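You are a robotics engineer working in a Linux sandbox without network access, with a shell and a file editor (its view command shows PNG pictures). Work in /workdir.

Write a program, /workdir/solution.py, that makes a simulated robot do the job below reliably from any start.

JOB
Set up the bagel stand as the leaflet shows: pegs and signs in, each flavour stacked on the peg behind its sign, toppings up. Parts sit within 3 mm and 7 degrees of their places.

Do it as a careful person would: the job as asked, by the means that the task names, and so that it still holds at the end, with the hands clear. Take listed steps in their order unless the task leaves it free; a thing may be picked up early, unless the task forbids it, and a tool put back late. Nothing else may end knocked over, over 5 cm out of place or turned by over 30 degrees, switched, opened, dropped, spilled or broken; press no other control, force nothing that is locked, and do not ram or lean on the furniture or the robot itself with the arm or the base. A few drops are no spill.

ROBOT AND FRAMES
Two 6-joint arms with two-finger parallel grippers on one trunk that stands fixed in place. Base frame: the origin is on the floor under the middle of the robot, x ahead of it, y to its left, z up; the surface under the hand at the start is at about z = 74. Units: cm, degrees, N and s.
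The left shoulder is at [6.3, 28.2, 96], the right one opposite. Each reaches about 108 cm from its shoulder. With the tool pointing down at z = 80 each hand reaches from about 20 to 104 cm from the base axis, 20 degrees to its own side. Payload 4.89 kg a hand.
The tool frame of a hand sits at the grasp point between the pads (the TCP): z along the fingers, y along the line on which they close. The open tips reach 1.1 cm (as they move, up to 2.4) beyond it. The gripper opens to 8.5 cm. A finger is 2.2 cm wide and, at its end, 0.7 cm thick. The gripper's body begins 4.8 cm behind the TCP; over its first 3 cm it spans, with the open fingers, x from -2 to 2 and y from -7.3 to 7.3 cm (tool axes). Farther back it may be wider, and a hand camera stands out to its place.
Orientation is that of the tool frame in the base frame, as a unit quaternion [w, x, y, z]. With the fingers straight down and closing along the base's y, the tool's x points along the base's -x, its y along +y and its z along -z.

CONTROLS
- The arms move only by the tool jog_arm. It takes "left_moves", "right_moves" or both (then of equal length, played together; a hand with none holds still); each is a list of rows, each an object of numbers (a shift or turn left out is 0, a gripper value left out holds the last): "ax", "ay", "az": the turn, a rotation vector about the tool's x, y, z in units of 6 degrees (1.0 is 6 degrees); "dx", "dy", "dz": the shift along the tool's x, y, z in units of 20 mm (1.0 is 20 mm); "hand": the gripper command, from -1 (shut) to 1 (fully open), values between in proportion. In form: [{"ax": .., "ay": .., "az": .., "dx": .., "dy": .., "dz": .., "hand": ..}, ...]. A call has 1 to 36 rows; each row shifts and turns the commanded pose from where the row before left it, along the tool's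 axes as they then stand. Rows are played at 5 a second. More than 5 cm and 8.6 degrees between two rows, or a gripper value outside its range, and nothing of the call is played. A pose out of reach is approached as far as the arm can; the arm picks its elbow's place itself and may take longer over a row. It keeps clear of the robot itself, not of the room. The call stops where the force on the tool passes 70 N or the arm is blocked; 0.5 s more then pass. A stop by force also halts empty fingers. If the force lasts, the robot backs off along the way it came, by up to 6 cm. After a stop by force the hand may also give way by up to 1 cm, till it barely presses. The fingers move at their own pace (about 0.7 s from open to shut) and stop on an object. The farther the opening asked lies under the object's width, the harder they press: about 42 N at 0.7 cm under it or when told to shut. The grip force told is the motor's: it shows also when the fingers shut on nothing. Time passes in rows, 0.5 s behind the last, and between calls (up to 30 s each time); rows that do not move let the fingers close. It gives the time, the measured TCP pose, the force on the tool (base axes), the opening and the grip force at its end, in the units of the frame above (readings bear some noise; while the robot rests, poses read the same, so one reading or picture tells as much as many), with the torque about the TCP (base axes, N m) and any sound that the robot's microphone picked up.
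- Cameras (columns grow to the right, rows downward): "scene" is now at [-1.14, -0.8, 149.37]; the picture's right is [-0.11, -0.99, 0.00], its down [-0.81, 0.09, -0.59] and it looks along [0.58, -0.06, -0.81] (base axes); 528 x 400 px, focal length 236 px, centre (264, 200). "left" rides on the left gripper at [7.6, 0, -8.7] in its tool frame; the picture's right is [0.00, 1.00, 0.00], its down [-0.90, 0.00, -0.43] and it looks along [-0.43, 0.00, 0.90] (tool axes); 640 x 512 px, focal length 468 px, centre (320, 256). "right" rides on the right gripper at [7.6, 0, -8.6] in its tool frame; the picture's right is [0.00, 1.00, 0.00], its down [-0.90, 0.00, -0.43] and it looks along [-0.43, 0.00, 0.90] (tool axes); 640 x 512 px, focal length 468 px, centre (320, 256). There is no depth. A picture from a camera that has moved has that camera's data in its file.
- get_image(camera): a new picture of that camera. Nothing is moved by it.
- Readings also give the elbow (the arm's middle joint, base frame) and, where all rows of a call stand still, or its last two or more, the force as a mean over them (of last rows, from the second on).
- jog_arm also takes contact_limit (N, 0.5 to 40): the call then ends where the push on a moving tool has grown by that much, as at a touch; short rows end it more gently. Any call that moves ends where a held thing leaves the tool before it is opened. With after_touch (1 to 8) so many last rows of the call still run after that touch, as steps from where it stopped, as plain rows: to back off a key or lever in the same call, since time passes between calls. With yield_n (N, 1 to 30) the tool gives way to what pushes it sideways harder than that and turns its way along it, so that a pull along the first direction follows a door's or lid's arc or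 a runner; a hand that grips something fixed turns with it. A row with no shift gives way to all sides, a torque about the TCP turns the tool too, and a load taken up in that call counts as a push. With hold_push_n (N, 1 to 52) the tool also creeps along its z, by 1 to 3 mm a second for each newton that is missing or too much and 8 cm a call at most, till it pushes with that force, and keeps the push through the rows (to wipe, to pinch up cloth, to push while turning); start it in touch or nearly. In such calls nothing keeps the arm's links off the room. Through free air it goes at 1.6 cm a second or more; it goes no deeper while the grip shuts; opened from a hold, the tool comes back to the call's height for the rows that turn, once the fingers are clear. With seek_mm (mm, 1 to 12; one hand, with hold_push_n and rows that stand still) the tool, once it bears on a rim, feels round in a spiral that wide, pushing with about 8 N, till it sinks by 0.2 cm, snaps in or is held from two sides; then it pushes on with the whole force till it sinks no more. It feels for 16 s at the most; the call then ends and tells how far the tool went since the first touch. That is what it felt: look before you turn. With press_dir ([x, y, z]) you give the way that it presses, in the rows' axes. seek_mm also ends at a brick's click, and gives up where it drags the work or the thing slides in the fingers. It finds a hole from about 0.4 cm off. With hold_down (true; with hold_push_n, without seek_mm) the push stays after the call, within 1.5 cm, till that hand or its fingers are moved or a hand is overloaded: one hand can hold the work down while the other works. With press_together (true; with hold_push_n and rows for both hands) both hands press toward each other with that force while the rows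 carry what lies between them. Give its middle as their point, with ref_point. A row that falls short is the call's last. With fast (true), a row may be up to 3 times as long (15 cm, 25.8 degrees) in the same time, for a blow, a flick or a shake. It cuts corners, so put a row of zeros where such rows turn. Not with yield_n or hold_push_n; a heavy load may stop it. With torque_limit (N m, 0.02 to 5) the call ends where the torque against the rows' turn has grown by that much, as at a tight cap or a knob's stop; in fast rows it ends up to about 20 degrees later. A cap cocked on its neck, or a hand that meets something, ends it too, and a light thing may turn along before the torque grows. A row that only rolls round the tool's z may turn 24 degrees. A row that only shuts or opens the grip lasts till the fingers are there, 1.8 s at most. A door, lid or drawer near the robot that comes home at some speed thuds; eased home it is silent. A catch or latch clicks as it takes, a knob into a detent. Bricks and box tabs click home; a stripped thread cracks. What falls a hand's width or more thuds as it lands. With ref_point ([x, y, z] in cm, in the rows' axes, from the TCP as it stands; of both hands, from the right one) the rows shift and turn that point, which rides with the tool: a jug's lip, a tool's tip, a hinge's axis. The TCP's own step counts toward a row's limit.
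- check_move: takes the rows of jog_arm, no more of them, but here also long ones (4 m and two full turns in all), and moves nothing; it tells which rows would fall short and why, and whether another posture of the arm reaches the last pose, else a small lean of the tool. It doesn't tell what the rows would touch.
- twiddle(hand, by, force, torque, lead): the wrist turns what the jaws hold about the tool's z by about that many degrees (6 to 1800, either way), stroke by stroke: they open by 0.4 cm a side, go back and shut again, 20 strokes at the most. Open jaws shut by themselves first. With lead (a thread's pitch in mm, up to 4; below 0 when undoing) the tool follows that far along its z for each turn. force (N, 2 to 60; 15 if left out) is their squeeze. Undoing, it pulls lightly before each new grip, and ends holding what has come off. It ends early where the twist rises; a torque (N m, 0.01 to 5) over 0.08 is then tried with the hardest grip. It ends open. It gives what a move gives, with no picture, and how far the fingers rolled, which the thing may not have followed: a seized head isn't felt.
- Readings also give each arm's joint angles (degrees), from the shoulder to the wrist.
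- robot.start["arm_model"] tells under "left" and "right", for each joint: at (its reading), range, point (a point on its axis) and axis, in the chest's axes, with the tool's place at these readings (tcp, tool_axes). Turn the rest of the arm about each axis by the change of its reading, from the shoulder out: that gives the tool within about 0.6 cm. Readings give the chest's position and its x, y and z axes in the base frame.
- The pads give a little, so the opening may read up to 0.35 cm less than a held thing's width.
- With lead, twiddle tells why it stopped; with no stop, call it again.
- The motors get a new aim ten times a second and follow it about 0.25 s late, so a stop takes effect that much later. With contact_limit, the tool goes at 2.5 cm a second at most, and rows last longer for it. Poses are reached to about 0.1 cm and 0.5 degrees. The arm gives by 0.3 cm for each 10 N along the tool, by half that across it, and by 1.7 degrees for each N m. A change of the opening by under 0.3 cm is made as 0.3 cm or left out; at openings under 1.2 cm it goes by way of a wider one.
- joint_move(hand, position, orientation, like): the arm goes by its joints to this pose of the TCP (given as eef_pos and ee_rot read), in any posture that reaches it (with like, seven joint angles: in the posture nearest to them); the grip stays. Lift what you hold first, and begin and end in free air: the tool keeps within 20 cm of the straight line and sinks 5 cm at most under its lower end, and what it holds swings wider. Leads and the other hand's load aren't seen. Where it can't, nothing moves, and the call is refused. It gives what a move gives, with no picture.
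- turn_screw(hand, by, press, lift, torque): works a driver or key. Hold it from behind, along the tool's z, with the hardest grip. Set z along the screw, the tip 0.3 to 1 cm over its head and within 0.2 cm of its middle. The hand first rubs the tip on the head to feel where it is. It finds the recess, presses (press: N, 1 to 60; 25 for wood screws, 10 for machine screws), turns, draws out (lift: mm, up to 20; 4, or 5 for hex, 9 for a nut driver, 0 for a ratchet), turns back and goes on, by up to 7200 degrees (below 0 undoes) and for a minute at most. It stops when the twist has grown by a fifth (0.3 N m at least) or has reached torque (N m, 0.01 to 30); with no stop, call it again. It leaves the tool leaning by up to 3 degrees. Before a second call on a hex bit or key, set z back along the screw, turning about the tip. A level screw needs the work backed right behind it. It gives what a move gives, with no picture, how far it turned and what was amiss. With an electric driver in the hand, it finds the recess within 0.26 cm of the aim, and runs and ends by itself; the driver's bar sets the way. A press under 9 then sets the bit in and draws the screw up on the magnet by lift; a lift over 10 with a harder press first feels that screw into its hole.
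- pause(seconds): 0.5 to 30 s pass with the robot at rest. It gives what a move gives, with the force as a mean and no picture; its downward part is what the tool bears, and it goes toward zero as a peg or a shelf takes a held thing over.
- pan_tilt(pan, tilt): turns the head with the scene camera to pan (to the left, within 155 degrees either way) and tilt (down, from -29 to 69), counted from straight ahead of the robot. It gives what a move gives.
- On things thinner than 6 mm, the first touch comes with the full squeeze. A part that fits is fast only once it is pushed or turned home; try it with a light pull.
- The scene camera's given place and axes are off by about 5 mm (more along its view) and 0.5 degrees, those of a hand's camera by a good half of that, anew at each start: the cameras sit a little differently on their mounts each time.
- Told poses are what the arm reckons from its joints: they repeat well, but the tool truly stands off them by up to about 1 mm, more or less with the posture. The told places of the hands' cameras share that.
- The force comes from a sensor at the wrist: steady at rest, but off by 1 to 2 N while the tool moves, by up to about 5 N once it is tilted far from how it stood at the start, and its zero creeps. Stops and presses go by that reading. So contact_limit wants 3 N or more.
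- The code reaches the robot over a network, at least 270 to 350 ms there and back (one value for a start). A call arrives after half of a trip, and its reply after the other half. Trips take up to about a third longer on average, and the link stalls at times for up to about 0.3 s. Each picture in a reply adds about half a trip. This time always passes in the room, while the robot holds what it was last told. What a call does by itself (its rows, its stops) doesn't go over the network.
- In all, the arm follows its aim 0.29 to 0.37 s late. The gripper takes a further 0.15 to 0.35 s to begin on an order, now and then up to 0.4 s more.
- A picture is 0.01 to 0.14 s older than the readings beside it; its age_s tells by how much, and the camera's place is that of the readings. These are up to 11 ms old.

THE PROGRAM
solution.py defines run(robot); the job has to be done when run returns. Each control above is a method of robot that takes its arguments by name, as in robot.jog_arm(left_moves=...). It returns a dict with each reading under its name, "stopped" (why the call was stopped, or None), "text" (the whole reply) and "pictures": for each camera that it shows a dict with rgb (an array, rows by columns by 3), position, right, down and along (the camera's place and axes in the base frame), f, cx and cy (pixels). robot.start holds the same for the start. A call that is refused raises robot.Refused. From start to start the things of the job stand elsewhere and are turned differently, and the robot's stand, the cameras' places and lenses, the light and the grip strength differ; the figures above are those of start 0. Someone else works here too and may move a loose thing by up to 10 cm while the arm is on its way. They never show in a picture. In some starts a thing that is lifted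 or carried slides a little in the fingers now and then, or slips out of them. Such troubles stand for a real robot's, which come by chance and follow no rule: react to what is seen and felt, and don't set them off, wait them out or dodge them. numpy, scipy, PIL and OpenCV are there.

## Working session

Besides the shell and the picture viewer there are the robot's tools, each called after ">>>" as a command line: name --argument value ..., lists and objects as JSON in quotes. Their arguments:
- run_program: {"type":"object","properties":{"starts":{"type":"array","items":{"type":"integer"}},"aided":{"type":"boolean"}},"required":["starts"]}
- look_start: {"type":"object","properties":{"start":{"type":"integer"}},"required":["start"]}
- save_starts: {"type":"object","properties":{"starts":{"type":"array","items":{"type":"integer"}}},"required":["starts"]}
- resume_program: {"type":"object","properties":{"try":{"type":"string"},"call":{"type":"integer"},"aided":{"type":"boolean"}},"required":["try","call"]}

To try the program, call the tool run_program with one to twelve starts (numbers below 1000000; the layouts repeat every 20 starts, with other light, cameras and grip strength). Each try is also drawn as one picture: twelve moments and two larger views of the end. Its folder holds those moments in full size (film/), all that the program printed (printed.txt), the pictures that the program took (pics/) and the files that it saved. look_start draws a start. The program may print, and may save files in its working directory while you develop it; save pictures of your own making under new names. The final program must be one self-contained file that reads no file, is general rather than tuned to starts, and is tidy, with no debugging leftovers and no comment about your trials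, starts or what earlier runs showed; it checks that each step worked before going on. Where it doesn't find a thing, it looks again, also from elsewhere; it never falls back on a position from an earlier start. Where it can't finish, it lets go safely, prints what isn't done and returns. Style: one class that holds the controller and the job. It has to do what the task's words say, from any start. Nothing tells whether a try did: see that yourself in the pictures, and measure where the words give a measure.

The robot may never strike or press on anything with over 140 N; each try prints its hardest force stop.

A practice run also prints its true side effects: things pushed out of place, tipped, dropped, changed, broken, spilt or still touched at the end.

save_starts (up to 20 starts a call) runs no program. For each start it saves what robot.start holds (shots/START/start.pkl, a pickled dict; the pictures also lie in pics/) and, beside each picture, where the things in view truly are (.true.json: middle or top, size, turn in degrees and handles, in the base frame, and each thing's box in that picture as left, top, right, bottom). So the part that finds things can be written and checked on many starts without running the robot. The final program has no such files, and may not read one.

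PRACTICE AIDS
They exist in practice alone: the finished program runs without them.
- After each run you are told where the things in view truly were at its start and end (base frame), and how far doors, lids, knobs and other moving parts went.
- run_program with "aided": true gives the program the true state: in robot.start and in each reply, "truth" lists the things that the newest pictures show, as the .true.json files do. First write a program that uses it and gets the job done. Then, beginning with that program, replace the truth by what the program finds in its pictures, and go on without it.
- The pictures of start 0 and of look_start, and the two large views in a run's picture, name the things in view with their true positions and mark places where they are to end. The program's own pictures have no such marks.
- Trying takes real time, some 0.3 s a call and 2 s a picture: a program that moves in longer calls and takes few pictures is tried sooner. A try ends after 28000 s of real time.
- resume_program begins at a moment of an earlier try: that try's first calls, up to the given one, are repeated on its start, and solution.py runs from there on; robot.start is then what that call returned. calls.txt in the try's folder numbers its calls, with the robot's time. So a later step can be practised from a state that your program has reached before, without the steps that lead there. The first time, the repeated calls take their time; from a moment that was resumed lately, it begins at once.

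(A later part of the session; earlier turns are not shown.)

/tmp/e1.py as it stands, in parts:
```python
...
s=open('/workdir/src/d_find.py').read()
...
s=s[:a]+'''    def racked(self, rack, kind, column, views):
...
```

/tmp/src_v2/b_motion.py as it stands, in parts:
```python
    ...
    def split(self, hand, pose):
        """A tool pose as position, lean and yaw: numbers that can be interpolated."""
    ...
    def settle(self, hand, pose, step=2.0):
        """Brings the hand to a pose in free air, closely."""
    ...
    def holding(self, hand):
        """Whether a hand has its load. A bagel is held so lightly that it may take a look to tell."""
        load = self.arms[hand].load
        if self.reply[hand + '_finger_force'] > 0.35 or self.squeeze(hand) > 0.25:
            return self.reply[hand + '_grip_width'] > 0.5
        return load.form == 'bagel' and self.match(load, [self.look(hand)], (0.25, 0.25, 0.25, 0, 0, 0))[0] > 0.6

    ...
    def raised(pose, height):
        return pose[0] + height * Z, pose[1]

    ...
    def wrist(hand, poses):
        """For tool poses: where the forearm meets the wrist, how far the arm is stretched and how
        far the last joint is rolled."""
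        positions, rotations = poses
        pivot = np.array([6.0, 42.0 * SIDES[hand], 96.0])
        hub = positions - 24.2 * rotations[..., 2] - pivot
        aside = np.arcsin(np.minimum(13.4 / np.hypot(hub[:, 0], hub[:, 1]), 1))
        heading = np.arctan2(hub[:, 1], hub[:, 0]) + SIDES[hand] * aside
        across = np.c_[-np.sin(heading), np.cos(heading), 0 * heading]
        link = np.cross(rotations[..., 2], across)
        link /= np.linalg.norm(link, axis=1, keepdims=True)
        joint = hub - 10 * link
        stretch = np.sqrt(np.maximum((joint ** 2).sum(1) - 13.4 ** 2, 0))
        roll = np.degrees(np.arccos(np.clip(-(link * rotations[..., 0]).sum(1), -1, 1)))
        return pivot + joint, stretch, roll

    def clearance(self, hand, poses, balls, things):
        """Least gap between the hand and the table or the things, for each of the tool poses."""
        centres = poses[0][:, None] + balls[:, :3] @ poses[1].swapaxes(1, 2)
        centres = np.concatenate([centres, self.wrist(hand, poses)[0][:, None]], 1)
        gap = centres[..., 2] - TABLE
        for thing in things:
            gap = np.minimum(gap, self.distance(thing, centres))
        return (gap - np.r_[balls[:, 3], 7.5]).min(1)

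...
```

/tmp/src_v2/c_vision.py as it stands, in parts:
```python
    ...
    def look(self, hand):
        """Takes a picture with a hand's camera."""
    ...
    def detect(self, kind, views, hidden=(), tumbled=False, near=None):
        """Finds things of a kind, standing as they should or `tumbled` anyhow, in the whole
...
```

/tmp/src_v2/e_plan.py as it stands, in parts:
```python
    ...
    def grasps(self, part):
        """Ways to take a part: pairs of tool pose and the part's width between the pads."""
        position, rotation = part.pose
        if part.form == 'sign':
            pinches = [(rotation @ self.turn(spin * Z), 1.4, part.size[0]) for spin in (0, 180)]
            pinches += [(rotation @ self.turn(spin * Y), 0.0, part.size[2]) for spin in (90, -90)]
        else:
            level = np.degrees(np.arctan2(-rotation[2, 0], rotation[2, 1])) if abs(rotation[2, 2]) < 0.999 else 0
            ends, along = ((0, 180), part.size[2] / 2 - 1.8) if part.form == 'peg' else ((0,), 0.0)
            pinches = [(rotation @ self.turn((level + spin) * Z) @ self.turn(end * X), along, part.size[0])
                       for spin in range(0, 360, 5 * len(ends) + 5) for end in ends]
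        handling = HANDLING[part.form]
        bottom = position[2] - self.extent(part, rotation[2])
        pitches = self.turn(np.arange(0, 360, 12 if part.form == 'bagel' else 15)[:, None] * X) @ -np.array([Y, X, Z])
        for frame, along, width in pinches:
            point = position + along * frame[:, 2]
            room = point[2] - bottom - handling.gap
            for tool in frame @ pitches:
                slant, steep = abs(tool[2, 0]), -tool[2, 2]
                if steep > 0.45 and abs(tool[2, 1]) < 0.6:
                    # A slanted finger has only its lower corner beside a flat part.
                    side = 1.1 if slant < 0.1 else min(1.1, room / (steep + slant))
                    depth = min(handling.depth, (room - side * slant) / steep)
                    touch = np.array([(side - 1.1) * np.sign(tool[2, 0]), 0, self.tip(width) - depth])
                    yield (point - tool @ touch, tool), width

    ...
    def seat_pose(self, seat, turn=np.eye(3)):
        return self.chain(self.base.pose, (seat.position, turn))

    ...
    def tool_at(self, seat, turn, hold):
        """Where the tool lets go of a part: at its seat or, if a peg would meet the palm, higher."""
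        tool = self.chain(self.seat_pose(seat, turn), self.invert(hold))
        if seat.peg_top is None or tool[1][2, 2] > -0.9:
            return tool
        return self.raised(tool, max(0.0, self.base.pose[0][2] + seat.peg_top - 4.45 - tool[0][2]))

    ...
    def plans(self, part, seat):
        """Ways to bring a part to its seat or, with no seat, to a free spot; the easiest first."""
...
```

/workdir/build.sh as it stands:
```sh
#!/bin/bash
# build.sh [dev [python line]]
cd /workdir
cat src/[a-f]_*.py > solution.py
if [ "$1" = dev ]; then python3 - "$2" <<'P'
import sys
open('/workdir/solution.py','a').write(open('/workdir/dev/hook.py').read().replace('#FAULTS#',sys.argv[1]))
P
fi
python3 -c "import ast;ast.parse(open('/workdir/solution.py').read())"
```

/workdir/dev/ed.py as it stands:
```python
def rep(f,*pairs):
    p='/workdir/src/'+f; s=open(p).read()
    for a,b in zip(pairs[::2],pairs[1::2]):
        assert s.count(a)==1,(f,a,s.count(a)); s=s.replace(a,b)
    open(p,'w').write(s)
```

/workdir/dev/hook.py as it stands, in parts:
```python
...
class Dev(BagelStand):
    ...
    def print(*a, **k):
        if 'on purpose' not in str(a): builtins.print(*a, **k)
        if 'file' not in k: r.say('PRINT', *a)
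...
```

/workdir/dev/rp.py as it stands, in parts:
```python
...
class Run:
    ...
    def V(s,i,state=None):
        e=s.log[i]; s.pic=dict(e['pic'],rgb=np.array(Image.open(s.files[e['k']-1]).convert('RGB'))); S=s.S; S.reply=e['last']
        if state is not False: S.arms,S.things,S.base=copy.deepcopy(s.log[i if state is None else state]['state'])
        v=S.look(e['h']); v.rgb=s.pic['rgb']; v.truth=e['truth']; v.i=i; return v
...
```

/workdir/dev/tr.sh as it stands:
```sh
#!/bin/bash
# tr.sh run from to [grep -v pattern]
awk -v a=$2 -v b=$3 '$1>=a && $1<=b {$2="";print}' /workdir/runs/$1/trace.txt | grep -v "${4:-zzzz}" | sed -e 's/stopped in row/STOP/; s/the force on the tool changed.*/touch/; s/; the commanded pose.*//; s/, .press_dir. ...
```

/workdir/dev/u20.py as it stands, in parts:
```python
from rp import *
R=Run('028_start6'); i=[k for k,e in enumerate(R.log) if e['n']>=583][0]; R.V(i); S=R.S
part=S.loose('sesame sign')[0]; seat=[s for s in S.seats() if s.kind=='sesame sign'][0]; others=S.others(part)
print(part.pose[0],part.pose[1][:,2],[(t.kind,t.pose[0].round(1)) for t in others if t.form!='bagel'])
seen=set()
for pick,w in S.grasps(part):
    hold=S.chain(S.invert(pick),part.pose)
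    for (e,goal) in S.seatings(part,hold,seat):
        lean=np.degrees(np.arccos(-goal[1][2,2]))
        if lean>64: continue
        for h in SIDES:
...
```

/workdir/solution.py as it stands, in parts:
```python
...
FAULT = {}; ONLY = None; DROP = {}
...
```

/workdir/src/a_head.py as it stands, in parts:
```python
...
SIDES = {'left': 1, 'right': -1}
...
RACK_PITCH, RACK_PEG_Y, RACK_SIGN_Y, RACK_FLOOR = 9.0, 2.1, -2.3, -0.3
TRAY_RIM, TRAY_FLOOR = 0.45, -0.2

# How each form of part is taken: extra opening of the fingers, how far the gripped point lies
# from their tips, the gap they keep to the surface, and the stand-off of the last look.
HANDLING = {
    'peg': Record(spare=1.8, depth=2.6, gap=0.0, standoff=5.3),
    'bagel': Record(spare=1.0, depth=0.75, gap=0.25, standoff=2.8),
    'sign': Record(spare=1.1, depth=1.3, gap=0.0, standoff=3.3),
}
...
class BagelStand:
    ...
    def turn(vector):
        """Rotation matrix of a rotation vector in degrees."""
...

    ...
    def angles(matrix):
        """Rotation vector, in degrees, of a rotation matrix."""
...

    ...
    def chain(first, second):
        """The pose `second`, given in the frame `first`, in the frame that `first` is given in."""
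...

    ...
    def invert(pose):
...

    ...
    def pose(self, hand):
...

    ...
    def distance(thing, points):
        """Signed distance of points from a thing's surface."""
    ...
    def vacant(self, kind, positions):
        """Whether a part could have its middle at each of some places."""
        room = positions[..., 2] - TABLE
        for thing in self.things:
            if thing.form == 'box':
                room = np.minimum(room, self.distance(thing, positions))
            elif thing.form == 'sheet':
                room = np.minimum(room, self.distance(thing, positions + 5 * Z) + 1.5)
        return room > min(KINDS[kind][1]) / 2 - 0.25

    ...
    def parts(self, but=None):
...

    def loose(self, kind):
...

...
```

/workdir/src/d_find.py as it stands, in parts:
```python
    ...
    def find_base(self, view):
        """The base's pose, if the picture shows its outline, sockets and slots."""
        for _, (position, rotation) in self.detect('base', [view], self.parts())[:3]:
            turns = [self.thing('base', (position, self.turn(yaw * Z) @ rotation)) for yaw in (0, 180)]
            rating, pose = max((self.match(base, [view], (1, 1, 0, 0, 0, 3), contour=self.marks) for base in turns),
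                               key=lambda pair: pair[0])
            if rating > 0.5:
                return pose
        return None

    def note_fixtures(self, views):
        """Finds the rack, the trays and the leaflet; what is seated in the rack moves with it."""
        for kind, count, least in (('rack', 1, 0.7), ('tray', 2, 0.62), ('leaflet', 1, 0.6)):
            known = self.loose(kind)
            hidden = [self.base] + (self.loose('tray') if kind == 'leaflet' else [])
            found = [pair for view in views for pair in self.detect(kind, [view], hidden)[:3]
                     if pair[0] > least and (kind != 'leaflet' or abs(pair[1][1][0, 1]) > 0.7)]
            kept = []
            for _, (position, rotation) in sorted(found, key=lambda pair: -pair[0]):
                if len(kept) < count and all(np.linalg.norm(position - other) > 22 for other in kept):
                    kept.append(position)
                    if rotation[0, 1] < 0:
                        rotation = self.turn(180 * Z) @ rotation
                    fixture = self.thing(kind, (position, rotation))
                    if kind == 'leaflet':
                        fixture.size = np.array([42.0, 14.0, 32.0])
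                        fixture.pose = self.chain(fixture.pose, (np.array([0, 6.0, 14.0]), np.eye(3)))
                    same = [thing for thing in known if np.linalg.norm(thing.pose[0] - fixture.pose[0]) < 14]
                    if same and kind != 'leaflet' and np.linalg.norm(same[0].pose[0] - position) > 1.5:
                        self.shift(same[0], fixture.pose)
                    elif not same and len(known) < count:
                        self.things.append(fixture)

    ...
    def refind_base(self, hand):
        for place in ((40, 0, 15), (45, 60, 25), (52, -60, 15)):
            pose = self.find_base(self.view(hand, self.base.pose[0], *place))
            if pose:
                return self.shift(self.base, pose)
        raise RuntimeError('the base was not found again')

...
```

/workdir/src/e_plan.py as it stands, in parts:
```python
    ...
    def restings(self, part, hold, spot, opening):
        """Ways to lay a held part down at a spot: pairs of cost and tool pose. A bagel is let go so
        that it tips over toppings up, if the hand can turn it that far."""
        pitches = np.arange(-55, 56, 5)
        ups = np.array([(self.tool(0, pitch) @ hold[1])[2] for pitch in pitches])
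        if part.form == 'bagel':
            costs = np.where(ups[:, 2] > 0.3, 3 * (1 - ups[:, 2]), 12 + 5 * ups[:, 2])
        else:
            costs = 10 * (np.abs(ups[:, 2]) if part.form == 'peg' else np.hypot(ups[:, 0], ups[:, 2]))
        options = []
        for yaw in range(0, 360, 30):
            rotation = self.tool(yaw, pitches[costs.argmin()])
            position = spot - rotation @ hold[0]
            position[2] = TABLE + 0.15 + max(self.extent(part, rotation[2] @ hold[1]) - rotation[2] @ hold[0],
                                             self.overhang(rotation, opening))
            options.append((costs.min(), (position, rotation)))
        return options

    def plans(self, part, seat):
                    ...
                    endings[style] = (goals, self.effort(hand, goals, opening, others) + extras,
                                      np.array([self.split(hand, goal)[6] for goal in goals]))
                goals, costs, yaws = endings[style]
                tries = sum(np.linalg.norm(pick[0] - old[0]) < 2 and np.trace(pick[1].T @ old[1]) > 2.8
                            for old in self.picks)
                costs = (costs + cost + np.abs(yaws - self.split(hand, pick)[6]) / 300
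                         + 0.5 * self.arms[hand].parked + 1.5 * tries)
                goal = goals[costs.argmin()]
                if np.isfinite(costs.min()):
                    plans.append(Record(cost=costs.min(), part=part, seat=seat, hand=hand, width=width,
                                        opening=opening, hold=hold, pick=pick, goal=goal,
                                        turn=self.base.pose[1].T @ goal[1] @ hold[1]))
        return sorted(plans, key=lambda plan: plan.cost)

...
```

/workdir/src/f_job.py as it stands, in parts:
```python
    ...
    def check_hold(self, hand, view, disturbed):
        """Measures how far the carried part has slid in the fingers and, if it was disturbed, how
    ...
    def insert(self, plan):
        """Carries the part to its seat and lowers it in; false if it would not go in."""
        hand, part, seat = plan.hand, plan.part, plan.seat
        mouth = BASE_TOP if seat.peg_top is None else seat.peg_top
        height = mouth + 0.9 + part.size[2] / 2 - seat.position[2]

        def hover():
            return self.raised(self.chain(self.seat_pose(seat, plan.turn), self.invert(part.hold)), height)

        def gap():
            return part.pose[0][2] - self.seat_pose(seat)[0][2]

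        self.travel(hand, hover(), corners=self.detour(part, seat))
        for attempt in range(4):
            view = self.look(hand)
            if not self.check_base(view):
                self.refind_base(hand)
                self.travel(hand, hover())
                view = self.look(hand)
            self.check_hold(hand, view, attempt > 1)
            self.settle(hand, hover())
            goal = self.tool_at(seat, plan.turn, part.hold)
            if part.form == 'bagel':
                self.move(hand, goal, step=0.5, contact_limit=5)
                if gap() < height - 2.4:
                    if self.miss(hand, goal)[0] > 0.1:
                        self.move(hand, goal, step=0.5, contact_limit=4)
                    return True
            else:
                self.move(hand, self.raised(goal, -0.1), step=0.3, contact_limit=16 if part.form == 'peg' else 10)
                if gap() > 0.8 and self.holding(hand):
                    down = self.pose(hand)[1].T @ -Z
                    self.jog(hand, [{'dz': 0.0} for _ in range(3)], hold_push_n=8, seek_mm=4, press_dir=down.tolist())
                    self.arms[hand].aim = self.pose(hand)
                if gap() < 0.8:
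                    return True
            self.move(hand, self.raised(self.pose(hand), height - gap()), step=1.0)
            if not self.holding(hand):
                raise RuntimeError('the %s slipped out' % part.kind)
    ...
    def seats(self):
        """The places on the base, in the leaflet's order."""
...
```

```bash
cd /workdir/dev; cat > /tmp/e2.py <<'P'
from ed import rep
rep('d_find.py','''        """The base's pose, if the picture shows its outline, sockets and slots."""
        for _, (position, rotation) in self.detect('base', [view], self.parts())[:3]:
''','''        """The base's pose, if the picture shows it. The sockets and slots tell its front; when they
        are covered, the way that it faced before does."""
        for outline, (position, rotation) in self.detect('base', [view], self.parts())[:3]:
''','''            if rating > 0.5:
                return pose
        return None
''','''            if rating > 0.5:
                return pose
            if outline > 0.8 and self.base and np.linalg.norm(position - self.base.pose[0]) < 12:
                return max((base.pose for base in turns), key=lambda pose: pose[1][:, 0] @ self.base.pose[1][:, 0])
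        return None
''',
"for place in ((40, 0, 15), (45, 60, 25), (52, -60, 15)):","for place in ((45, 60, 20), (50, -60, 15), (45, 0, 15), (55, 90, 5)):",
'''                        fixture.size = np.array([42.0, 14.0, 32.0])
                        fixture.pose = self.chain(fixture.pose, (np.array([0, 6.0, 14.0]), np.eye(3)))
''','''                        lean = self.turn(-LEAFLET_LEAN * X)
                        fixture.size = np.array(LEAFLET_ROOM)
                        fixture.pose = self.chain(fixture.pose, (lean @ LEAFLET_MIDDLE, lean))
''')
rep('a_head.py','''TRAY_RIM, TRAY_FLOOR = 0.45, -0.2
''','''TRAY_RIM, TRAY_FLOOR = 0.45, -0.2

# The leaflet is found by its lower edge; a leaning box round and behind it is kept clear of.
LEAFLET_LEAN, LEAFLET_ROOM, LEAFLET_MIDDLE = 13, (46.0, 30.0, 42.0), (0.0, 14.0, 10.0)
''','self.distance(thing, positions + 5 * Z) + 1.5','self.distance(thing, positions) + 2')
rep('b_motion.py','''        """For tool poses: where the forearm meets the wrist, how far the arm is stretched and how
        far the last joint is rolled."""''','''        """For tool poses: three points from the wrist to the forearm's end, how far the arm is
        stretched and how far the last joint is rolled."""''',
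"return pivot + joint, stretch, roll","return (pivot + joint)[:, None] + SIDES[hand] * across[:, None] * [[0], [6.5], [13]], stretch, roll",
"self.wrist(hand, poses)[0][:, None]], 1)","self.wrist(hand, poses)[0]], 1)",
"np.r_[balls[:, 3], 7.5]","np.r_[balls[:, 3], 7.5, 6.5, 7.5]")
rep('e_plan.py',"options.append((costs.min(), (position, rotation)))","options.append((costs.min() + self.random.uniform(0, 1.5), (position, rotation)))",
'''                if np.isfinite(costs.min()):
''','''                if np.isfinite(costs.min()) and tries < 3:
''')
rep('f_job.py','''        """Carries the part to its seat and lowers it in; false if it would not go in."""''',
'''        """Carries the part to its seat and lowers it in; false if it would not go in. A peg that
        meets the rim feels for its socket; a sign is tried again a little before and behind."""''',
'''        def hover():
            return self.raised(self.chain(self.seat_pose(seat, plan.turn), self.invert(part.hold)), height)
''','''        def hover(aside=0 * Y):
            position, rotation = self.chain(self.seat_pose(seat, plan.turn), self.invert(part.hold))
            return position + height * Z + aside, rotation
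''',
"        for attempt in range(4):\n","        for attempt, offset in enumerate((0, 0.2, -0.2, 0, 0.35, -0.35) if part.form == 'sign' else (0, 0, 0, 0)):\n",
'''            self.check_hold(hand, view, attempt > 1)
            self.settle(hand, hover())
            goal = self.tool_at(seat, plan.turn, part.hold)
''','''            self.check_hold(hand, view, attempt > 1 and not offset)
            aside = offset * self.base.pose[1][:, 1]
            self.settle(hand, hover(aside))
            position, rotation = self.tool_at(seat, plan.turn, part.hold)
            goal = position + aside, rotation
''',
"if gap() > 0.8 and self.holding(hand):","if gap() > 0.8 and (part.form == 'peg' or attempt == 3) and self.holding(hand):")
P
PYTHONPATH=. python3 /tmp/e2.py; cd ..; ./build.sh; cd dev; cat > u23.py <<'P'
from rp import *
def relean(S):
    for t in S.loose('leaflet'):
        p=S.chain(t.pose,(-np.array([0,6.,14]),np.eye(3))); lean=S.turn(-LEAFLET_LEAN*X); t.size=np.array(LEAFLET_ROOM); t.pose=S.chain(p,(lean@LEAFLET_MIDDLE,lean))
if __name__=='__main__':
  for name,n,kind in (('028_start6',583,'sesame sign'),('028_start6',405,'sesame sign'),('028_start6',480,'sesame sign'),('028_start9',236,'flax sign')):
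    R=Run(name); i=[k for k,e in enumerate(R.log) if e['n']>=n][0]; R.V(i); S=R.S; relean(S)
    part=S.loose(kind)[0]; seat=[s for s in S.seats() if s.kind==kind][0]
    print(name,part.pose[1][:,2])
    for p in S.plans(part,seat)[:4]: print(' ',p.hand,'%.1f'%p.cost,S.split(p.hand,p.pick),S.split(p.hand,p.goal))
  R=Run('028_start3')
  for i in (131,132,133,143):
    v=R.V(i); p=R.S.find_base(v); print(i,p and (p[0]-R.S.base.pose[0],R.S.angles(p[1]@R.S.base.pose[1].T)))
P
python3 u23.py
```

```text
028_start6 [-0.86  0.51 -0.  ]
  right 8.2 [ 43.4   19.74  75.92 -30.38 -51.74   0.   149.58] [ 57.69   0.37  79.77  -3.05  29.84   0.   185.83]
028_start6 [-0.5  -0.86 -0.  ]Traceback (most recent call last):
  File "/workdir/dev/u23.py", line 8, in <module>
    part=S.loose(kind)[0]; seat=[s for s in S.seats() if s.kind==kind][0]
         ~~~~~~~~~~~~~^^^
IndexError: list index out of range
```

```bash
cd /workdir/dev; sed -i 's/^from rp import \*/from u23 import */; s/^part=S.loose/relean(S); part=S.loose/' u20.py; python3 u20.py | grep -v "peg" | cut -c1-200
```

```text
left 5.6 pick inf goal 4.4 [  -3.05   29.84    0.   -174.17] x_z -0.50 clear {} st 66 roll 155
right 5.6 pick 3.0 goal 4.6 [ -3.05  29.84   0.   185.83] x_z -0.50 clear {} st 68 roll 164
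left 5.6 pick 5.7 goal inf [  -4.57   44.77    0.   -174.17] x_z -0.71 clear {'leaflet': 0.19} st 71 roll 161
right 5.6 pick 2.4 goal inf [ -4.57  44.77   0.   185.83] x_z -0.71 clear {'leaflet': 0.19} st 74 roll 168
left 5.6 pick 4.8 goal inf [  -6.1    59.69    0.   -174.17] x_z -0.87 clear {'rack': -1.32, 'leaflet': -4.63} st 76 roll 167
right 5.6 pick 2.0 goal inf [ -6.1   59.69   0.   185.83] x_z -0.87 clear {'rack': -1.32, 'leaflet': -4.63} st 79 roll 172
left 5.6 pick 4.8 goal inf [-6.1  59.69  0.    5.83] x_z 0.87 clear {'leaflet': -4.63} st 76 roll 13
right 5.6 pick 3.4 goal inf [-6.1  59.69  0.    5.83] x_z 0.87 clear {'leaflet': -4.63} st 79 roll 8
left 5.6 pick 6.4 goal inf [-4.57 44.77  0.    5.83] x_z 0.71 clear {'leaflet': 0.19} st 71 roll 19
right 5.6 pick 4.5 goal inf [-4.57 44.77  0.    5.83] x_z 0.71 clear {'leaflet': 0.19} st 74 roll 12
left 5.6 pick inf goal 1.6 [-3.05 29.84  0.    5.83] x_z 0.50 clear {} st 66 roll 25
right 5.6 pick inf goal 1.6 [-3.05 29.84  0.    5.83] x_z 0.50 clear {} st 68 roll 16
```

```bash
cd /workdir/dev; cat > /tmp/e3.py <<'P'
from ed import rep
rep('e_plan.py',"np.arange(0, 360, 12 if part.form == 'bagel' else 15)[:, None]","np.arange(0, 360, handling.pitch)[:, None]")
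rep('a_head.py','''# from their tips, the gap they keep to the surface, and the stand-off of the last look.''','''# from their tips, the gap they keep to the surface, the stand-off of the last look, and the
# step in which leans of the hand are tried.''',"standoff=5.3)","standoff=5.3, pitch=15)","standoff=2.8)","standoff=2.8, pitch=12)","standoff=3.3)","standoff=3.3, pitch=7.5)")
P
PYTHONPATH=. python3 /tmp/e3.py; cd ..; ./build.sh; cd dev; sed -i "s/('028_start6',405/('028_start6',400/; s/('028_start6',480/('028_start6',470/" u23.py; python3 u23.py
```

```text
028_start6 [-0.86  0.51 -0.  ]
  right 8.2 [ 43.4   19.74  75.92 -30.38 -51.74   0.   149.58] [ 57.69   0.37  79.77  -3.05  29.84   0.   185.83]
  right 8.4 [ 43.6   19.62  76.05 -26.58 -45.27   0.   149.58] [ 57.82   0.38  79.54  -3.81  37.31   0.   185.83]
  left 12.0 [ 43.6   19.62  76.05 -26.58 -45.27   0.   149.58] [  57.82    0.38   79.54   -3.81   37.31    0.   -174.17]
028_start6 [-0.5  -0.86 -0.  ]
028_start6 [-1.  0. -0.]
  right 12.7 [ 43.    18.49  75.92  -0.25 -60.     0.   179.76] [ 57.66   0.45  79.77  -3.05  29.84   0.   185.83]
  right 12.8 [ 43.23  18.49  76.05  -0.22 -52.5    0.   179.76] [ 57.79   0.46  79.54  -3.81  37.31   0.   185.83]
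  left 14.1 [  43.23   18.49   76.05   -0.22  -52.5     0.   -180.24] [  57.79    0.46   79.54   -3.81   37.31    0.   -174.17]
028_start9 [-1.   -0.07  0.  ]
  left 6.0 [ 59.98 -19.52  76.22   2.07 -29.93   0.     3.95] [  35.77   -5.31   78.77   46.31  -38.15    0.   -129.48]
  left 9.2 [  59.98  -19.52   76.22    2.07  -29.93    0.   -176.05] [ 35.77  -5.31  78.77  46.31 -38.15   0.    50.52]
  right 9.2 [ 59.98 -19.52  76.22   2.07 -29.93   0.     3.95] [  35.77   -5.31   78.77   46.31  -38.15    0.   -129.48]
  right 9.7 [ 59.72 -19.54  76.2    2.59 -37.41   0.     3.95] [  35.78   -5.29   79.03   40.52  -33.38    0.   -129.48]
131 None
132 (array([0.05, 0.1 , 0.  ]), array([-0.  , -0.  , -0.04]))
133 (array([0.11, 0.03, 0.  ]), array([-0.  , -0.  ,  0.13]))
143 (array([0.02, 0.06, 0.  ]), array([-0.  , -0.  ,  0.02]))
```

```bash
cd /workdir; ./build.sh dev "DROP={'bagel':0.8,'sign':1}"
```

```text
(no output)
```

>>> run_program --starts '[0,6,13]' --aided true

```text
start 0: the program ran to its end; ended at 3160 s after 1592 calls; force stops 0; side effects: none; picture: runs/029_start0/film.png
truly, at the start (base frame, cm): marble stand base middle [48.8, -6.0, 75.3], turned -84.0 degrees; short peg middle [65.7, -4.5, 79.2], turned -86.0 degrees; flax sign middle [62.0, -13.8, 76.9], turned -86.0 degrees; flax bagel middle [55.9, 19.8, 75.4], turned -86.0 degrees; flax bagel middle [42.3, 26.7, 75.4], turned -16.0 degrees; flax bagel middle [64.8, -27.9, 75.4], turned 62.0 degrees; long peg middle [66.4, -13.5, 80.2], turned -86.0 degrees; sesame sign middle [60.7, 4.2, 76.9], turned -86.0 degrees; sesame bagel middle [38.5, 18.5, 75.4], turned -61.0 degrees; sesame bagel middle [50.9, 27.4, 75.4], turned 9.0 degrees; sesame bagel middle [56.3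, -29.9, 75.4], turned 87.0 degrees; sesame bagel middle [53.6, -38.4, 75.4], turned 157.0 degrees; short peg middle [65.1, 4.5, 79.2], turned -86.0 degrees; beetroot sign middle [61.4, -4.8, 76.9], turned -86.0 degrees; beetroot bagel middle [47.2, 19.2, 75.4], turned -36.0 degrees; beetroot bagel middle [47.7, -31.6, 75.4], turned 42.0 degrees
truly, at the end (base frame, cm): marble stand base middle [48.8, -6.0, 75.3], turned -84.0 degrees; short peg middle [51.8, -14.6, 79.6], turned -90.0 degrees; flax sign middle [43.5, 2.2, 77.3], turned -84.0 degrees; flax bagel middle [49.7, 2.9, 77.6], turned -73.0 degrees; flax bagel middle [50.0, 3.0, 79.6], turned -1.0 degrees; flax bagel middle [49.9, 2.9, 81.6], turned -163.0 degrees; long peg middle [50.9, -5.8, 80.6], turned -80.0 degrees; sesame sign middle [44.5, -6.5, 77.3], turned -84.0 degrees; sesame bagel middle [51.2, -5.7, 77.6], turned -37.0 degrees; sesame bagel middle [50.8, -5.8, 79.6], turned 0.0 degrees; sesame bagel middle [50.8, -5.8, 83.6], turned -17.0 degrees; sesame bagel middle [50.7, -5.8, 81.6], turned 144.0 degrees; short peg middle [49.8, 3.0, 79.6], turned -86.0 degrees; beetroot sign middle [45.4, -15.3, 77.3], turned -84.0 degrees; beetroot bagel middle [51.8, -14.6, 77.6], turned -21.0 degrees; beetroot bagel middle [52.1, -14.5, 81.6], turned 58.0 degrees
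beetroot sign: the fingers met something on their way to the beetroot sign
beetroot sign: the fingers met something on their way to the beetroot sign
Not in place: short peg, flax bagel, flax bagel, flax bagel
clock 3159 cpu 146 calls 1592 pics 547 attempts 52 drops 12

start 6: the program ran to its end; ended at 2145 s after 1087 calls; force stops 0; side effects: none; picture: runs/029_start6/film.png
truly, at the start (base frame, cm): marble stand base middle [51.6, -0.3, 75.3], turned 96.0 degrees; short peg middle [68.9, -0.6, 79.2], turned -79.0 degrees; flax sign middle [66.2, -10.3, 76.9], turned -79.0 degrees; flax bagel middle [69.9, 23.1, 75.4], turned -105.0 degrees; flax bagel middle [59.4, 34.2, 75.4], turned -35.0 degrees; flax bagel middle [63.5, -20.9, 75.4], turned 49.0 degrees; long peg middle [70.6, -9.4, 80.2], turned -79.0 degrees; sesame sign middle [62.9, 7.4, 76.9], turned -79.0 degrees; sesame bagel middle [53.2, 27.7, 75.4], turned -80.0 degrees; sesame bagel middle [67.8, 32.0, 75.4], turned -10.0 degrees; sesame bagel middle [54.8, -20.9, 75.4], turned 74.0 degrees; sesame bagel middle [50.2, -28.6, 75.4], turned 144.0 degrees; short peg middle [67.2, 8.2, 79.2], turned -79.0 degrees; beetroot sign middle [64.5, -1.4, 76.9], turned -79.0 degrees; beetroot bagel middle [61.6, 25.5, 75.4], turned -55.0 degrees; beetroot bagel middle [46.1, -20.6, 75.4], turned 29.0 degrees
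truly, at the end (base frame, cm): marble stand base middle [51.6, -0.3, 75.3], turned 96.0 degrees; short peg middle [48.7, 8.2, 79.6], turned -79.0 degrees; flax sign middle [56.9, -8.7, 77.3], turned -84.0 degrees; flax bagel middle [50.5, -9.2, 79.6], turned -105.0 degrees; flax bagel middle [50.5, -9.3, 77.6], turned -35.0 degrees; flax bagel middle [50.6, -9.1, 81.6], turned 86.0 degrees; long peg middle [49.6, -0.5, 80.6], turned -79.0 degrees; sesame sign middle [56.0, 0.1, 77.3], turned 96.0 degrees; sesame bagel middle [49.6, -0.5, 77.6], turned -82.0 degrees; sesame bagel middle [49.7, -0.6, 79.6], turned -8.0 degrees; sesame bagel middle [49.5, -0.5, 81.6], turned 73.0 degrees; sesame bagel middle [49.6, -0.5, 83.6], turned 145.0 degrees; short peg middle [50.6, -9.3, 79.6], turned -79.0 degrees; beetroot sign middle [55.0, 8.8, 77.3], turned 96.0 degrees; beetroot bagel middle [48.8, 8.2, 77.6], turned -72.0 degrees; beetroot bagel middle [48.7, 8.3, 79.6], turned 124.0 degrees
flax sign: the flax sign slipped out
The bagel stand is set up.
clock 2145 cpu 104 calls 1087 pics 319 attempts 40 drops 12

start 13: the program ran to its end; ended at 1792 s after 918 calls; force stops 0; side effects: none; picture: runs/029_start13/film.png
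truly, at the start (base frame, cm): marble stand base middle [43.6, 3.5, 75.3], turned 8.0 degrees; short peg middle [68.3, 2.6, 79.2], turned -83.0 degrees; flax sign middle [65.1, -6.9, 76.9], turned -83.0 degrees; flax bagel middle [62.8, 22.6, 75.4], turned -93.0 degrees; flax bagel middle [50.1, 31.1, 75.4], turned -23.0 degrees; flax bagel middle [71.8, -20.9, 75.4], turned 76.0 degrees; long peg middle [69.4, -6.4, 80.2], turned -83.0 degrees; sesame sign middle [62.9, 11.0, 76.9], turned -83.0 degrees; sesame bagel middle [45.4, 23.4, 75.4], turned -68.0 degrees; sesame bagel middle [58.7, 30.8, 75.4], turned 2.0 degrees; sesame bagel middle [64.0, -24.8, 75.4], turned 101.0 degrees; sesame bagel middle [63.5, -33.8, 75.4], turned 171.0 degrees; short peg middle [67.2, 11.5, 79.2], turned -83.0 degrees; beetroot sign middle [64.0, 2.0, 76.9], turned -83.0 degrees; beetroot bagel middle [54.1, 23.1, 75.4], turned -43.0 degrees; beetroot bagel middle [56.2, -28.6, 75.4], turned 56.0 degrees
truly, at the end (base frame, cm): marble stand base middle [43.6, 3.5, 75.3], turned 8.0 degrees; short peg middle [52.2, 6.8, 79.6], turned -88.0 degrees; flax sign middle [35.5, -2.0, 77.3], turned -172.0 degrees; flax bagel middle [34.7, 4.2, 77.6], turned -132.0 degrees; flax bagel middle [34.6, 4.3, 79.6], turned -28.0 degrees; flax bagel middle [34.6, 4.3, 81.6], turned 87.0 degrees; long peg middle [43.4, 5.5, 80.6], turned -81.0 degrees; sesame sign middle [44.3, -0.8, 77.3], turned -172.0 degrees; sesame bagel middle [43.4, 5.7, 79.6], turned -61.0 degrees; sesame bagel middle [43.4, 5.6, 77.6], turned -42.0 degrees; sesame bagel middle [43.4, 5.5, 83.6], turned 127.0 degrees; sesame bagel middle [43.4, 5.6, 81.6], turned -166.0 degrees; short peg middle [34.7, 4.3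, 79.6], turned -82.0 degrees; beetroot sign middle [53.0, 0.5, 77.3], turned -172.0 degrees; beetroot bagel middle [52.5, 6.7, 77.6], turned -76.0 degrees; beetroot bagel middle [52.1, 6.7, 79.6], turned 49.0 degrees
flax bagel: the flax bagel did not come along
flax bagel: the flax bagel did not come along
flax bagel: the flax bagel did not come along
The bagel stand is set up.
clock 1792 cpu 67 calls 918 pics 269 attempts 35 drops 12
```

```bash
cd /workdir; cat > dev/ov.sh <<'E'
#!/bin/bash
grep "ATTEMPT\|plan\|PLAN\|PRINT\|FAULT\|  inspect\|shoves${2:+\\|$2}" /workdir/runs/$1/trace.txt | sed 's/array//g; s/  */ /g; s/[()]//g' | awk '{$2="";print}' | cut -c1-${W:-150}
E
chmod +x dev/ov.sh; dev/ov.sh 029_start0 | awk '/ATTEMPT/{next} {print}' | sed 's/\(plan [a-z]* [0-9.]* [a-zA-Z]*\).*/\1/' | head -120
```

```text
36  plan left 1.09 seat
54  plan left 1.29 seat
74  plan left 1.30 seat
93  plan left 3.35 seat
112  FAULT drop at row 15 [49.9 2.99 87.02]
133  inspect flax bagel [53.13 2.69 77.43] -> [53.07, 2.74, 77.6 ], [ 0., -0., 1.], 'err [0.07 0.04 0. ] tilt 0'
134  plan left 3.36 seat
162  plan left 1.68 seat
175  FAULT drop at row 18 [49.9 2.89 86.13]
196  inspect flax bagel [52.2 3.12 77.93] -> None
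218  inspect flax bagel [17.99 21.18 75.72] -> None
229  inspect flax bagel [18.48 -3.48 77.66] -> None
237  inspect flax bagel [18.73 -7.52 78.74] -> None
253  inspect flax bagel [63.18 2.49 75.9 ] -> None
261  inspect flax bagel [ 63.96 -11.41 75.9 ] -> None
262  plan right 1.97 seat
298  inspect flax bagel [51.38 4.54 78.4 ] -> [61.36, 3.64, 79.35], [0.18, 0.72, 0.68], 'err [11.26 0.44 -0.25] tilt 0'
299  plan right 3.78 seat
312  inspect flax bagel [48.28 4.72 77.54] -> [49.88, 3.01, 81.62], [-0.01, -0. , 1. ], 'err [0.08 0.11 0.02] tilt 0'
313  plan right 1.06 seat
347  inspect flax bagel [51.33 4.15 79.46] -> None
357  inspect flax bagel [50. 8.23 75.92] -> [49.83, 2.95, 81.6 ], [0.01, 0.02, 1. ], 'err [ 0.03 0.05 -0. ] tilt 0'
358  plan right 1.17 seat
379  inspect flax bagel [51.4 4.21 79.05] -> [49.86, 2.95, 81.59], [-0.01, -0.01, 1. ], 'err [ 0.06 0.05 -0.01] tilt 0'
380  plan right 1.18 seat
416  inspect flax bagel [51.11 4.21 78.45] -> [49.9 , 2.92, 81.61], [ 0., -0., 1.], 'err [0.1 0.02 0.01] tilt 0'
417  plan right 1.38 seat
438  inspect flax bagel [51.16 4.12 80.26] -> [61.28, 3.33, 79.75], [0.76, 0.05, 0.64], 'err [11.18 0.23 0.15] tilt 0'
439  plan right 4.20 seat
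452  inspect flax bagel [48.12 3.24 78.24] -> [49.9 , 2.89, 81.61], [0. , 0.01, 1. ], 'err [ 0.1 -0.01 0.01] tilt 0'
453  plan right 1.39 seat
497  inspect flax bagel [51.18 4.44 79.47] -> [49.97, 3.01, 81.56], [-0.02, -0.02, 1. ], 'err [ 0.07 0.01 -0.04] tilt 0'
498  plan right 3.56 seat
507  FAULT drop at row 18 [50.78 -5.73 88.1 ]
519  plan right 3.71 seat
530  FAULT drop at row 1 [50.95 27.39 84.98]
548  inspect sesame bagel [50.91 27.44 75.95] -> [50.99, 27.46, 75.4 ], [ 0., -0., 1.], 'err [-0.01 0.06 -0. ] tilt 0'
549  plan left 3.36 seat
570  plan right 1.59 seat
589  FAULT drop at row 5 [ 49.28 -24.25 82.97]
606  inspect sesame bagel [ 51.75 -34.32 76.21] -> [ 51.99, -34.57, 75.4 ], [ 0., -0., 1.], 'err [ 0.09 0.03 -0. ] tilt 0'
607  plan right 3.20 seat
625  plan right 1.10 seat
644  FAULT drop at row 10 [57.88 -5.12 85.55]
661  inspect sesame bagel [57.28 -4.89 75.82] -> [57.28, -4.92, 75.31], [-0.12, 0.21, 0.97], 'err [-0.02 -0.02 -0.19] tilt 12'
662  plan right 3.92 seat
679  inspect sesame bagel [57.18 -5.02 76.43] -> [57.3 , -4.91, 75.3 ], [-0.14, -0.18, 0.97], 'err [-0. -0.01 -0.2 ] tilt 12'
680  plan right 4.07 seat
700  plan right 3.57 seat
709  FAULT drop at row 15 [ 51.8 -14.45 86.9 ]
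730  inspect beetroot bagel [ 44.64 -15.36 78.23] -> [ 44.61, -15.33, 77.6 ], [-0., 0., 1.], 'err [ 0.01 -0.03 -0. ] tilt 0'
731  plan right 3.36 seat
753  plan right 1.11 seat
764  FAULT drop at row 18 [ 51.83 -14.48 86.08]
785  inspect beetroot bagel [ 59.01 -12.84 77.29] -> [ 59.67, -12.77, 76.28], [ 0.75, -0.08, 0.66], 'err [ 7.87 1.83 -1.32] tilt 0'
786  plan right 4.67 seat
806  plan right 1.84 seat
815  FAULT drop at row 16 [ 51.89 -14.56 86.13]
836  inspect beetroot bagel [ 55.09 -13.69 77.46] -> [ 54.16, -13.75, 80.1 ], [-0.98, -0.2 , -0.08], 'err [ 1.66 0.45 -1.5 ] tilt 0'
837  plan right 5.78 seat
842  plan right 5.35 seat
859  inspect beetroot bagel [ 54.71 -13.74 77.91] -> [ 54.24, -13.67, 80.01], [-0.91, -0.4 , -0.08], 'err [ 1.74 0.53 -1.59] tilt 0'
860  plan right 7.23 seat
879  inspect beetroot bagel [ 54.77 -14.17 77.82] -> [ 54.13, -13.61, 80.07], [ 0.06, 0.99, -0.09], 'err [ 1.63 0.59 -1.53] tilt 0'
880  plan right 6.80 seat
897  inspect beetroot bagel [ 54.5 -14.16 79.24] -> [ 52.54, -14.18, 81.64], [0.02, 0.01, 1. ], 'err [0.04 0.02 0.04] tilt 0'
898  plan right 0.98 seat
918  plan right 1.06 seat
927  FAULT drop at row 0 [ 62.15 -13.7 79.5 ]
942  plan right 2.56 seat
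970  plan right 1.09 seat
979  FAULT drop at row 26 [44.45 -6.49 80.55]
999  inspect sesame sign [41.28 -7.34 76.33] -> [41.36, -7.36, 75.49], [0.01, 0.8 , 0.6 ], 'err [ 0.06 -0.06 -0.01] tilt 53'
999  NO PLAN
999  shoves sesame sign 110 left [ 40.07 -2.66 76.48 0. -0. 0. -83.48] [39.49 -7.76 76.48]
1019  inspect sesame sign [41.36 -8.29 75.38] -> [41.27, -8.18, 75.43], [-0.02, 0.83, 0.56], 'err [-0.03 0.02 0.03] tilt 55'
1019  NO PLAN
1019  shoves sesame sign 113 right [40.04 -3.44 76.47 0. -0. 0. 5.74] [39.4 -8.53 76.47]
1039  inspect sesame sign [ 40.98 -11.93 74.5 ] -> [ 41. , -11.87, 74.2 ], [ 0., -1., 0.], 'err [0.1 0.03 0. ] tilt 90'
1040  plan right 2.70 ASIDE
1061  inspect sesame sign [ 37.33 -22.54 74.36] -> [ 37.35, -22.72, 74.2 ], [-0., 1., 0.], 'err [ 0.05 -0.02 0. ] tilt 90'
1062  plan right 10.23 seat
1091  plan right 0.96 seat
1100  FAULT drop at row 29 [ 45.43 -15.3 79.72]
1120  inspect beetroot sign [ 47.34 -15.03 77.01] -> [ 47.24, -15.09, 77.6 ], [-0. , -0.92, 0.39], 'err [0.04 0.01 0. ] tilt 67'
1122  plan left 6.66 seat
1128  PRINT beetroot sign: the fingers met something on their way to the beetroot sign
1143  inspect beetroot sign [ 46.41 -15.19 76.66] -> [ 47.25, -15.1 , 77.62], [ 0. , -0.92, 0.39], 'err [0.05 0. 0.02] tilt 67'
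1145  plan left 7.23 seat
1151  PRINT beetroot sign: the fingers met something on their way to the beetroot sign
1166  inspect beetroot sign [ 47.27 -15.06 77.3 ] -> [ 47.23, -15.09, 77.61], [-0.01, -0.92, 0.39], 'err [0.03 0.01 0.01] tilt 67'
1168  plan left 7.90 seat
1210  plan left 3.31 seat
1246  inspect flax bagel [49.63 3.08 82.36] -> [49.91, 2.94, 81.59], [-0.02, 0.01, 1. ], 'err [ 0.01 0.04 -0.01] tilt 0'
1247  plan left 3.41 seat
1283  inspect flax bagel [49.55 3.34 83.62] -> [49.96, 3.07, 81.59], [0.02, 0.03, 1. ], 'err [ 0.06 0.07 -0.01] tilt 0'
1284  plan left 3.47 seat
1324  inspect flax bagel [49.65 3.18 82.55] -> [49.88, 2.99, 81.6 ], [0.04, 0.01, 1. ], 'err [ 0.08 -0.01 0. ] tilt 0'
1325  plan left 3.54 seat
1359  inspect flax bagel [49.86 3. 81.43] -> [49.97, 2.99, 81.58], [ 0.01, -0.04, 1. ], 'err [ 0.07 -0.01 -0.02] tilt 0'
1360  plan left 3.76 seat
1408  inspect flax bagel [50.05 3.18 82.34] -> [50.28, 3.06, 81.6 ], [0.03, 0.01, 1. ], 'err [0.08 0.06 0. ] tilt 0'
1409  plan left 3.91 seat
1458  inspect flax bagel [49.89 3.05 82.09] -> [50.09, 2.96, 81.61], [0.02, 0.03, 1. ], 'err [-0.01 -0.04 0.01] tilt 0'
1459  plan left 3.91 seat
1500  inspect flax bagel [49.67 3.06 82.55] -> [49.9 , 2.97, 81.61], [ 0.03, -0.01, 1. ], 'err [0.1 0.07 0.01] tilt 0'
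1502  plan right 4.24 seat
1545  inspect flax bagel [49.78 2.74 82.44] -> [49.96, 2.93, 81.6 ], [ 0.03, -0.01, 1. ], 'err [-0.04 0.03 0. ] tilt 0'
1546  plan right 4.29 seat
1583  inspect flax bagel [49.81 2.75 81.7 ] -> [49.99, 2.89, 81.57], [-0., -0., 1.], 'err [ 0.09 -0.01 -0.03] tilt 0'
1592  PRINT Not in place: short peg, flax bagel, flax bagel, flax bagel
1592  PRINT clock 3159 cpu 146 calls 1592 pics 547 attempts 52 drops 12
```

```bash
cd /workdir; W=190 dev/tr.sh 029_start0 175 196 "jog\|detect [rtl]"; W=190 dev/tr.sh 029_start0 815 836 "jog\|detect [rtl]"
```

```text
175  FAULT drop at row 18 [49.9 2.89 86.13]
179  look 54 left holding<free_hands<attempt
179  match flax bagel holding 0.22 moved [0.62 0.08 0.18] [-0. -0. 0.] err [ 0.13 -0.24 6.72] tilt 0
184  look 55 left view<front_views<verify
184  match base check_base 1.00 moved [-0. -0. -0.] [-0. -0. 0.] err [ 0.04 -0.04 -0. ] tilt 0
186  look 56 left view<front_views<verify
186  match base check_base 0.93 moved [ 0.03 0.01 -0. ] [ 0. 0. -0.] err [ 0.07 -0.03 -0. ] tilt 0
186  match flax bagel seated 0.78 moved [0.46 0.26 0.14] [ 0.4 -0.3 0. ] err [-0.04 -0.01 0.14] tilt 0
188  look 57 left view<sightings<search
188  detect flax bagel [57] 0.77 [52.2 3.1 77.9] 0.76 [51.7 3.7 79.5] 0.76 [52.2 3.6 78.1]
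190  look 58 left view<inspect<search
192  look 59 left view<inspect<search
194  look 60 left view<inspect<search
196  look 61 left view<inspect<search
196  match rack inspect 0.94 moved [ 0.07 -0.02 -0. ] [-0. 0. 0.3]
196  detect flax bagel [58, 59, 60, 61] 0.55 [61.3 3.6 79.4] 0.54 [61.3 3.9 79.4] 0.53 [61.3 4.9 79.3]
196  match flax bagel inspect 0.28 moved [ 0. -0.02 -0.06] [ 0.3 -6.4 0.3] err [10.94 0.35 -0.25] tilt 0
196  match flax bagel inspect 0.25 moved [ 0.04 -0.02 0. ] [ 0.1 5.3 -0.5] err [10.98 0.33 -0.25] tilt 0
196  match flax bagel inspect 0.24 moved [ 0.1 0.02 -0.03] [ 2. 5.8 -2.1] err [10.96 0.77 -0.25] tilt 0
196  match flax bagel inspect 0.22 moved [ 0.04 0.2 -0.08] [-1.4 -7.6 2. ] err [11. 0.96 -0.33] tilt 0
196  match flax bagel inspect 0.21 moved [ 0.05 0.03 -0.01] [ 0.2 -7. 0.8] err [10.98 1.76 -0.35] tilt 0
196  match flax bagel inspect 0.31 moved [-0.03 0.02 -0.03] [-0.4 6.3 -0.2] err [10.95 1.77 -0.37] tilt 0
196  inspect flax bagel [52.2 3.12 77.93] -> None
815  FAULT drop at row 16 [ 51.89 -14.56 86.13]
819  look 281 right holding<free_hands<attempt
819  match beetroot bagel holding 0.19 moved [-0.13 0.11 -0.05] [-0. -0. -0.] err [-0.75 -0.25 4.48] tilt 0
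824  look 282 right view<front_views<verify
824  match base check_base 1.00 moved [-0.03 -0.02 -0. ] [-0. -0. 0.] err [ 0.06 0.01 -0. ] tilt 0
826  look 283 right view<front_views<verify
826  match base check_base 1.00 moved [ 0.01 0.02 -0. ] [ 0. -0. -0.1] err [ 0.07 0.02 -0. ] tilt 0
826  match beetroot bagel seated 0.91 moved [0.53 0.3 0.18] [ 0.6 -0.6 0. ] err [-0.17 -0.01 0.18] tilt 0
828  look 284 right view<sightings<search
828  detect beetroot bagel [284] 0.84 [ 55.1 -13.7 77.5] 0.81 [ 55. -14.1 78. ] 0.79 [ 54.9 -14. 78.1]
830  look 285 right view<inspect<search
832  look 286 right view<inspect<search
834  look 287 right view<inspect<search
836  look 288 right view<inspect<search
836  match rack inspect 0.96 moved [ 0.14 -0.01 -0. ] [0. 0. 0.]
836  detect beetroot bagel [285, 286, 287, 288] 0.66 [ 54.1 -13.8 80.2] 0.65 [ 54.1 -13.8 80.2] 0.64 [ 54.1 -13.8 80.2]
836  match beetroot bagel inspect 0.39 moved [ 0.08 0.06 -0.1 ] [-0.1 -0.4 2. ] err [ 1.66 0.46 -1.49] tilt 0
836  match beetroot bagel inspect 0.39 moved [ 0.01 -0.01 -0. ] [ 0.1 -0.3 0.2] err [ 1.66 0.45 -1.5 ] tilt 0
836  top beetroot bagel p93 0.089 seen 1.00 halves 67 62 z [-0.96 -0.26 -0.08] FLIPPED
836  inspect beetroot bagel [ 55.09 -13.69 77.46] -> (array([ 54.16, -13.75, 80.1 ]), array([-0.98, -0.2 , -0.08]), 'err [ 1.66 0.45 -1.5 ] tilt 0')
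836  ATTEMPT beetroot bagel [8.8 2. 6.3]
```

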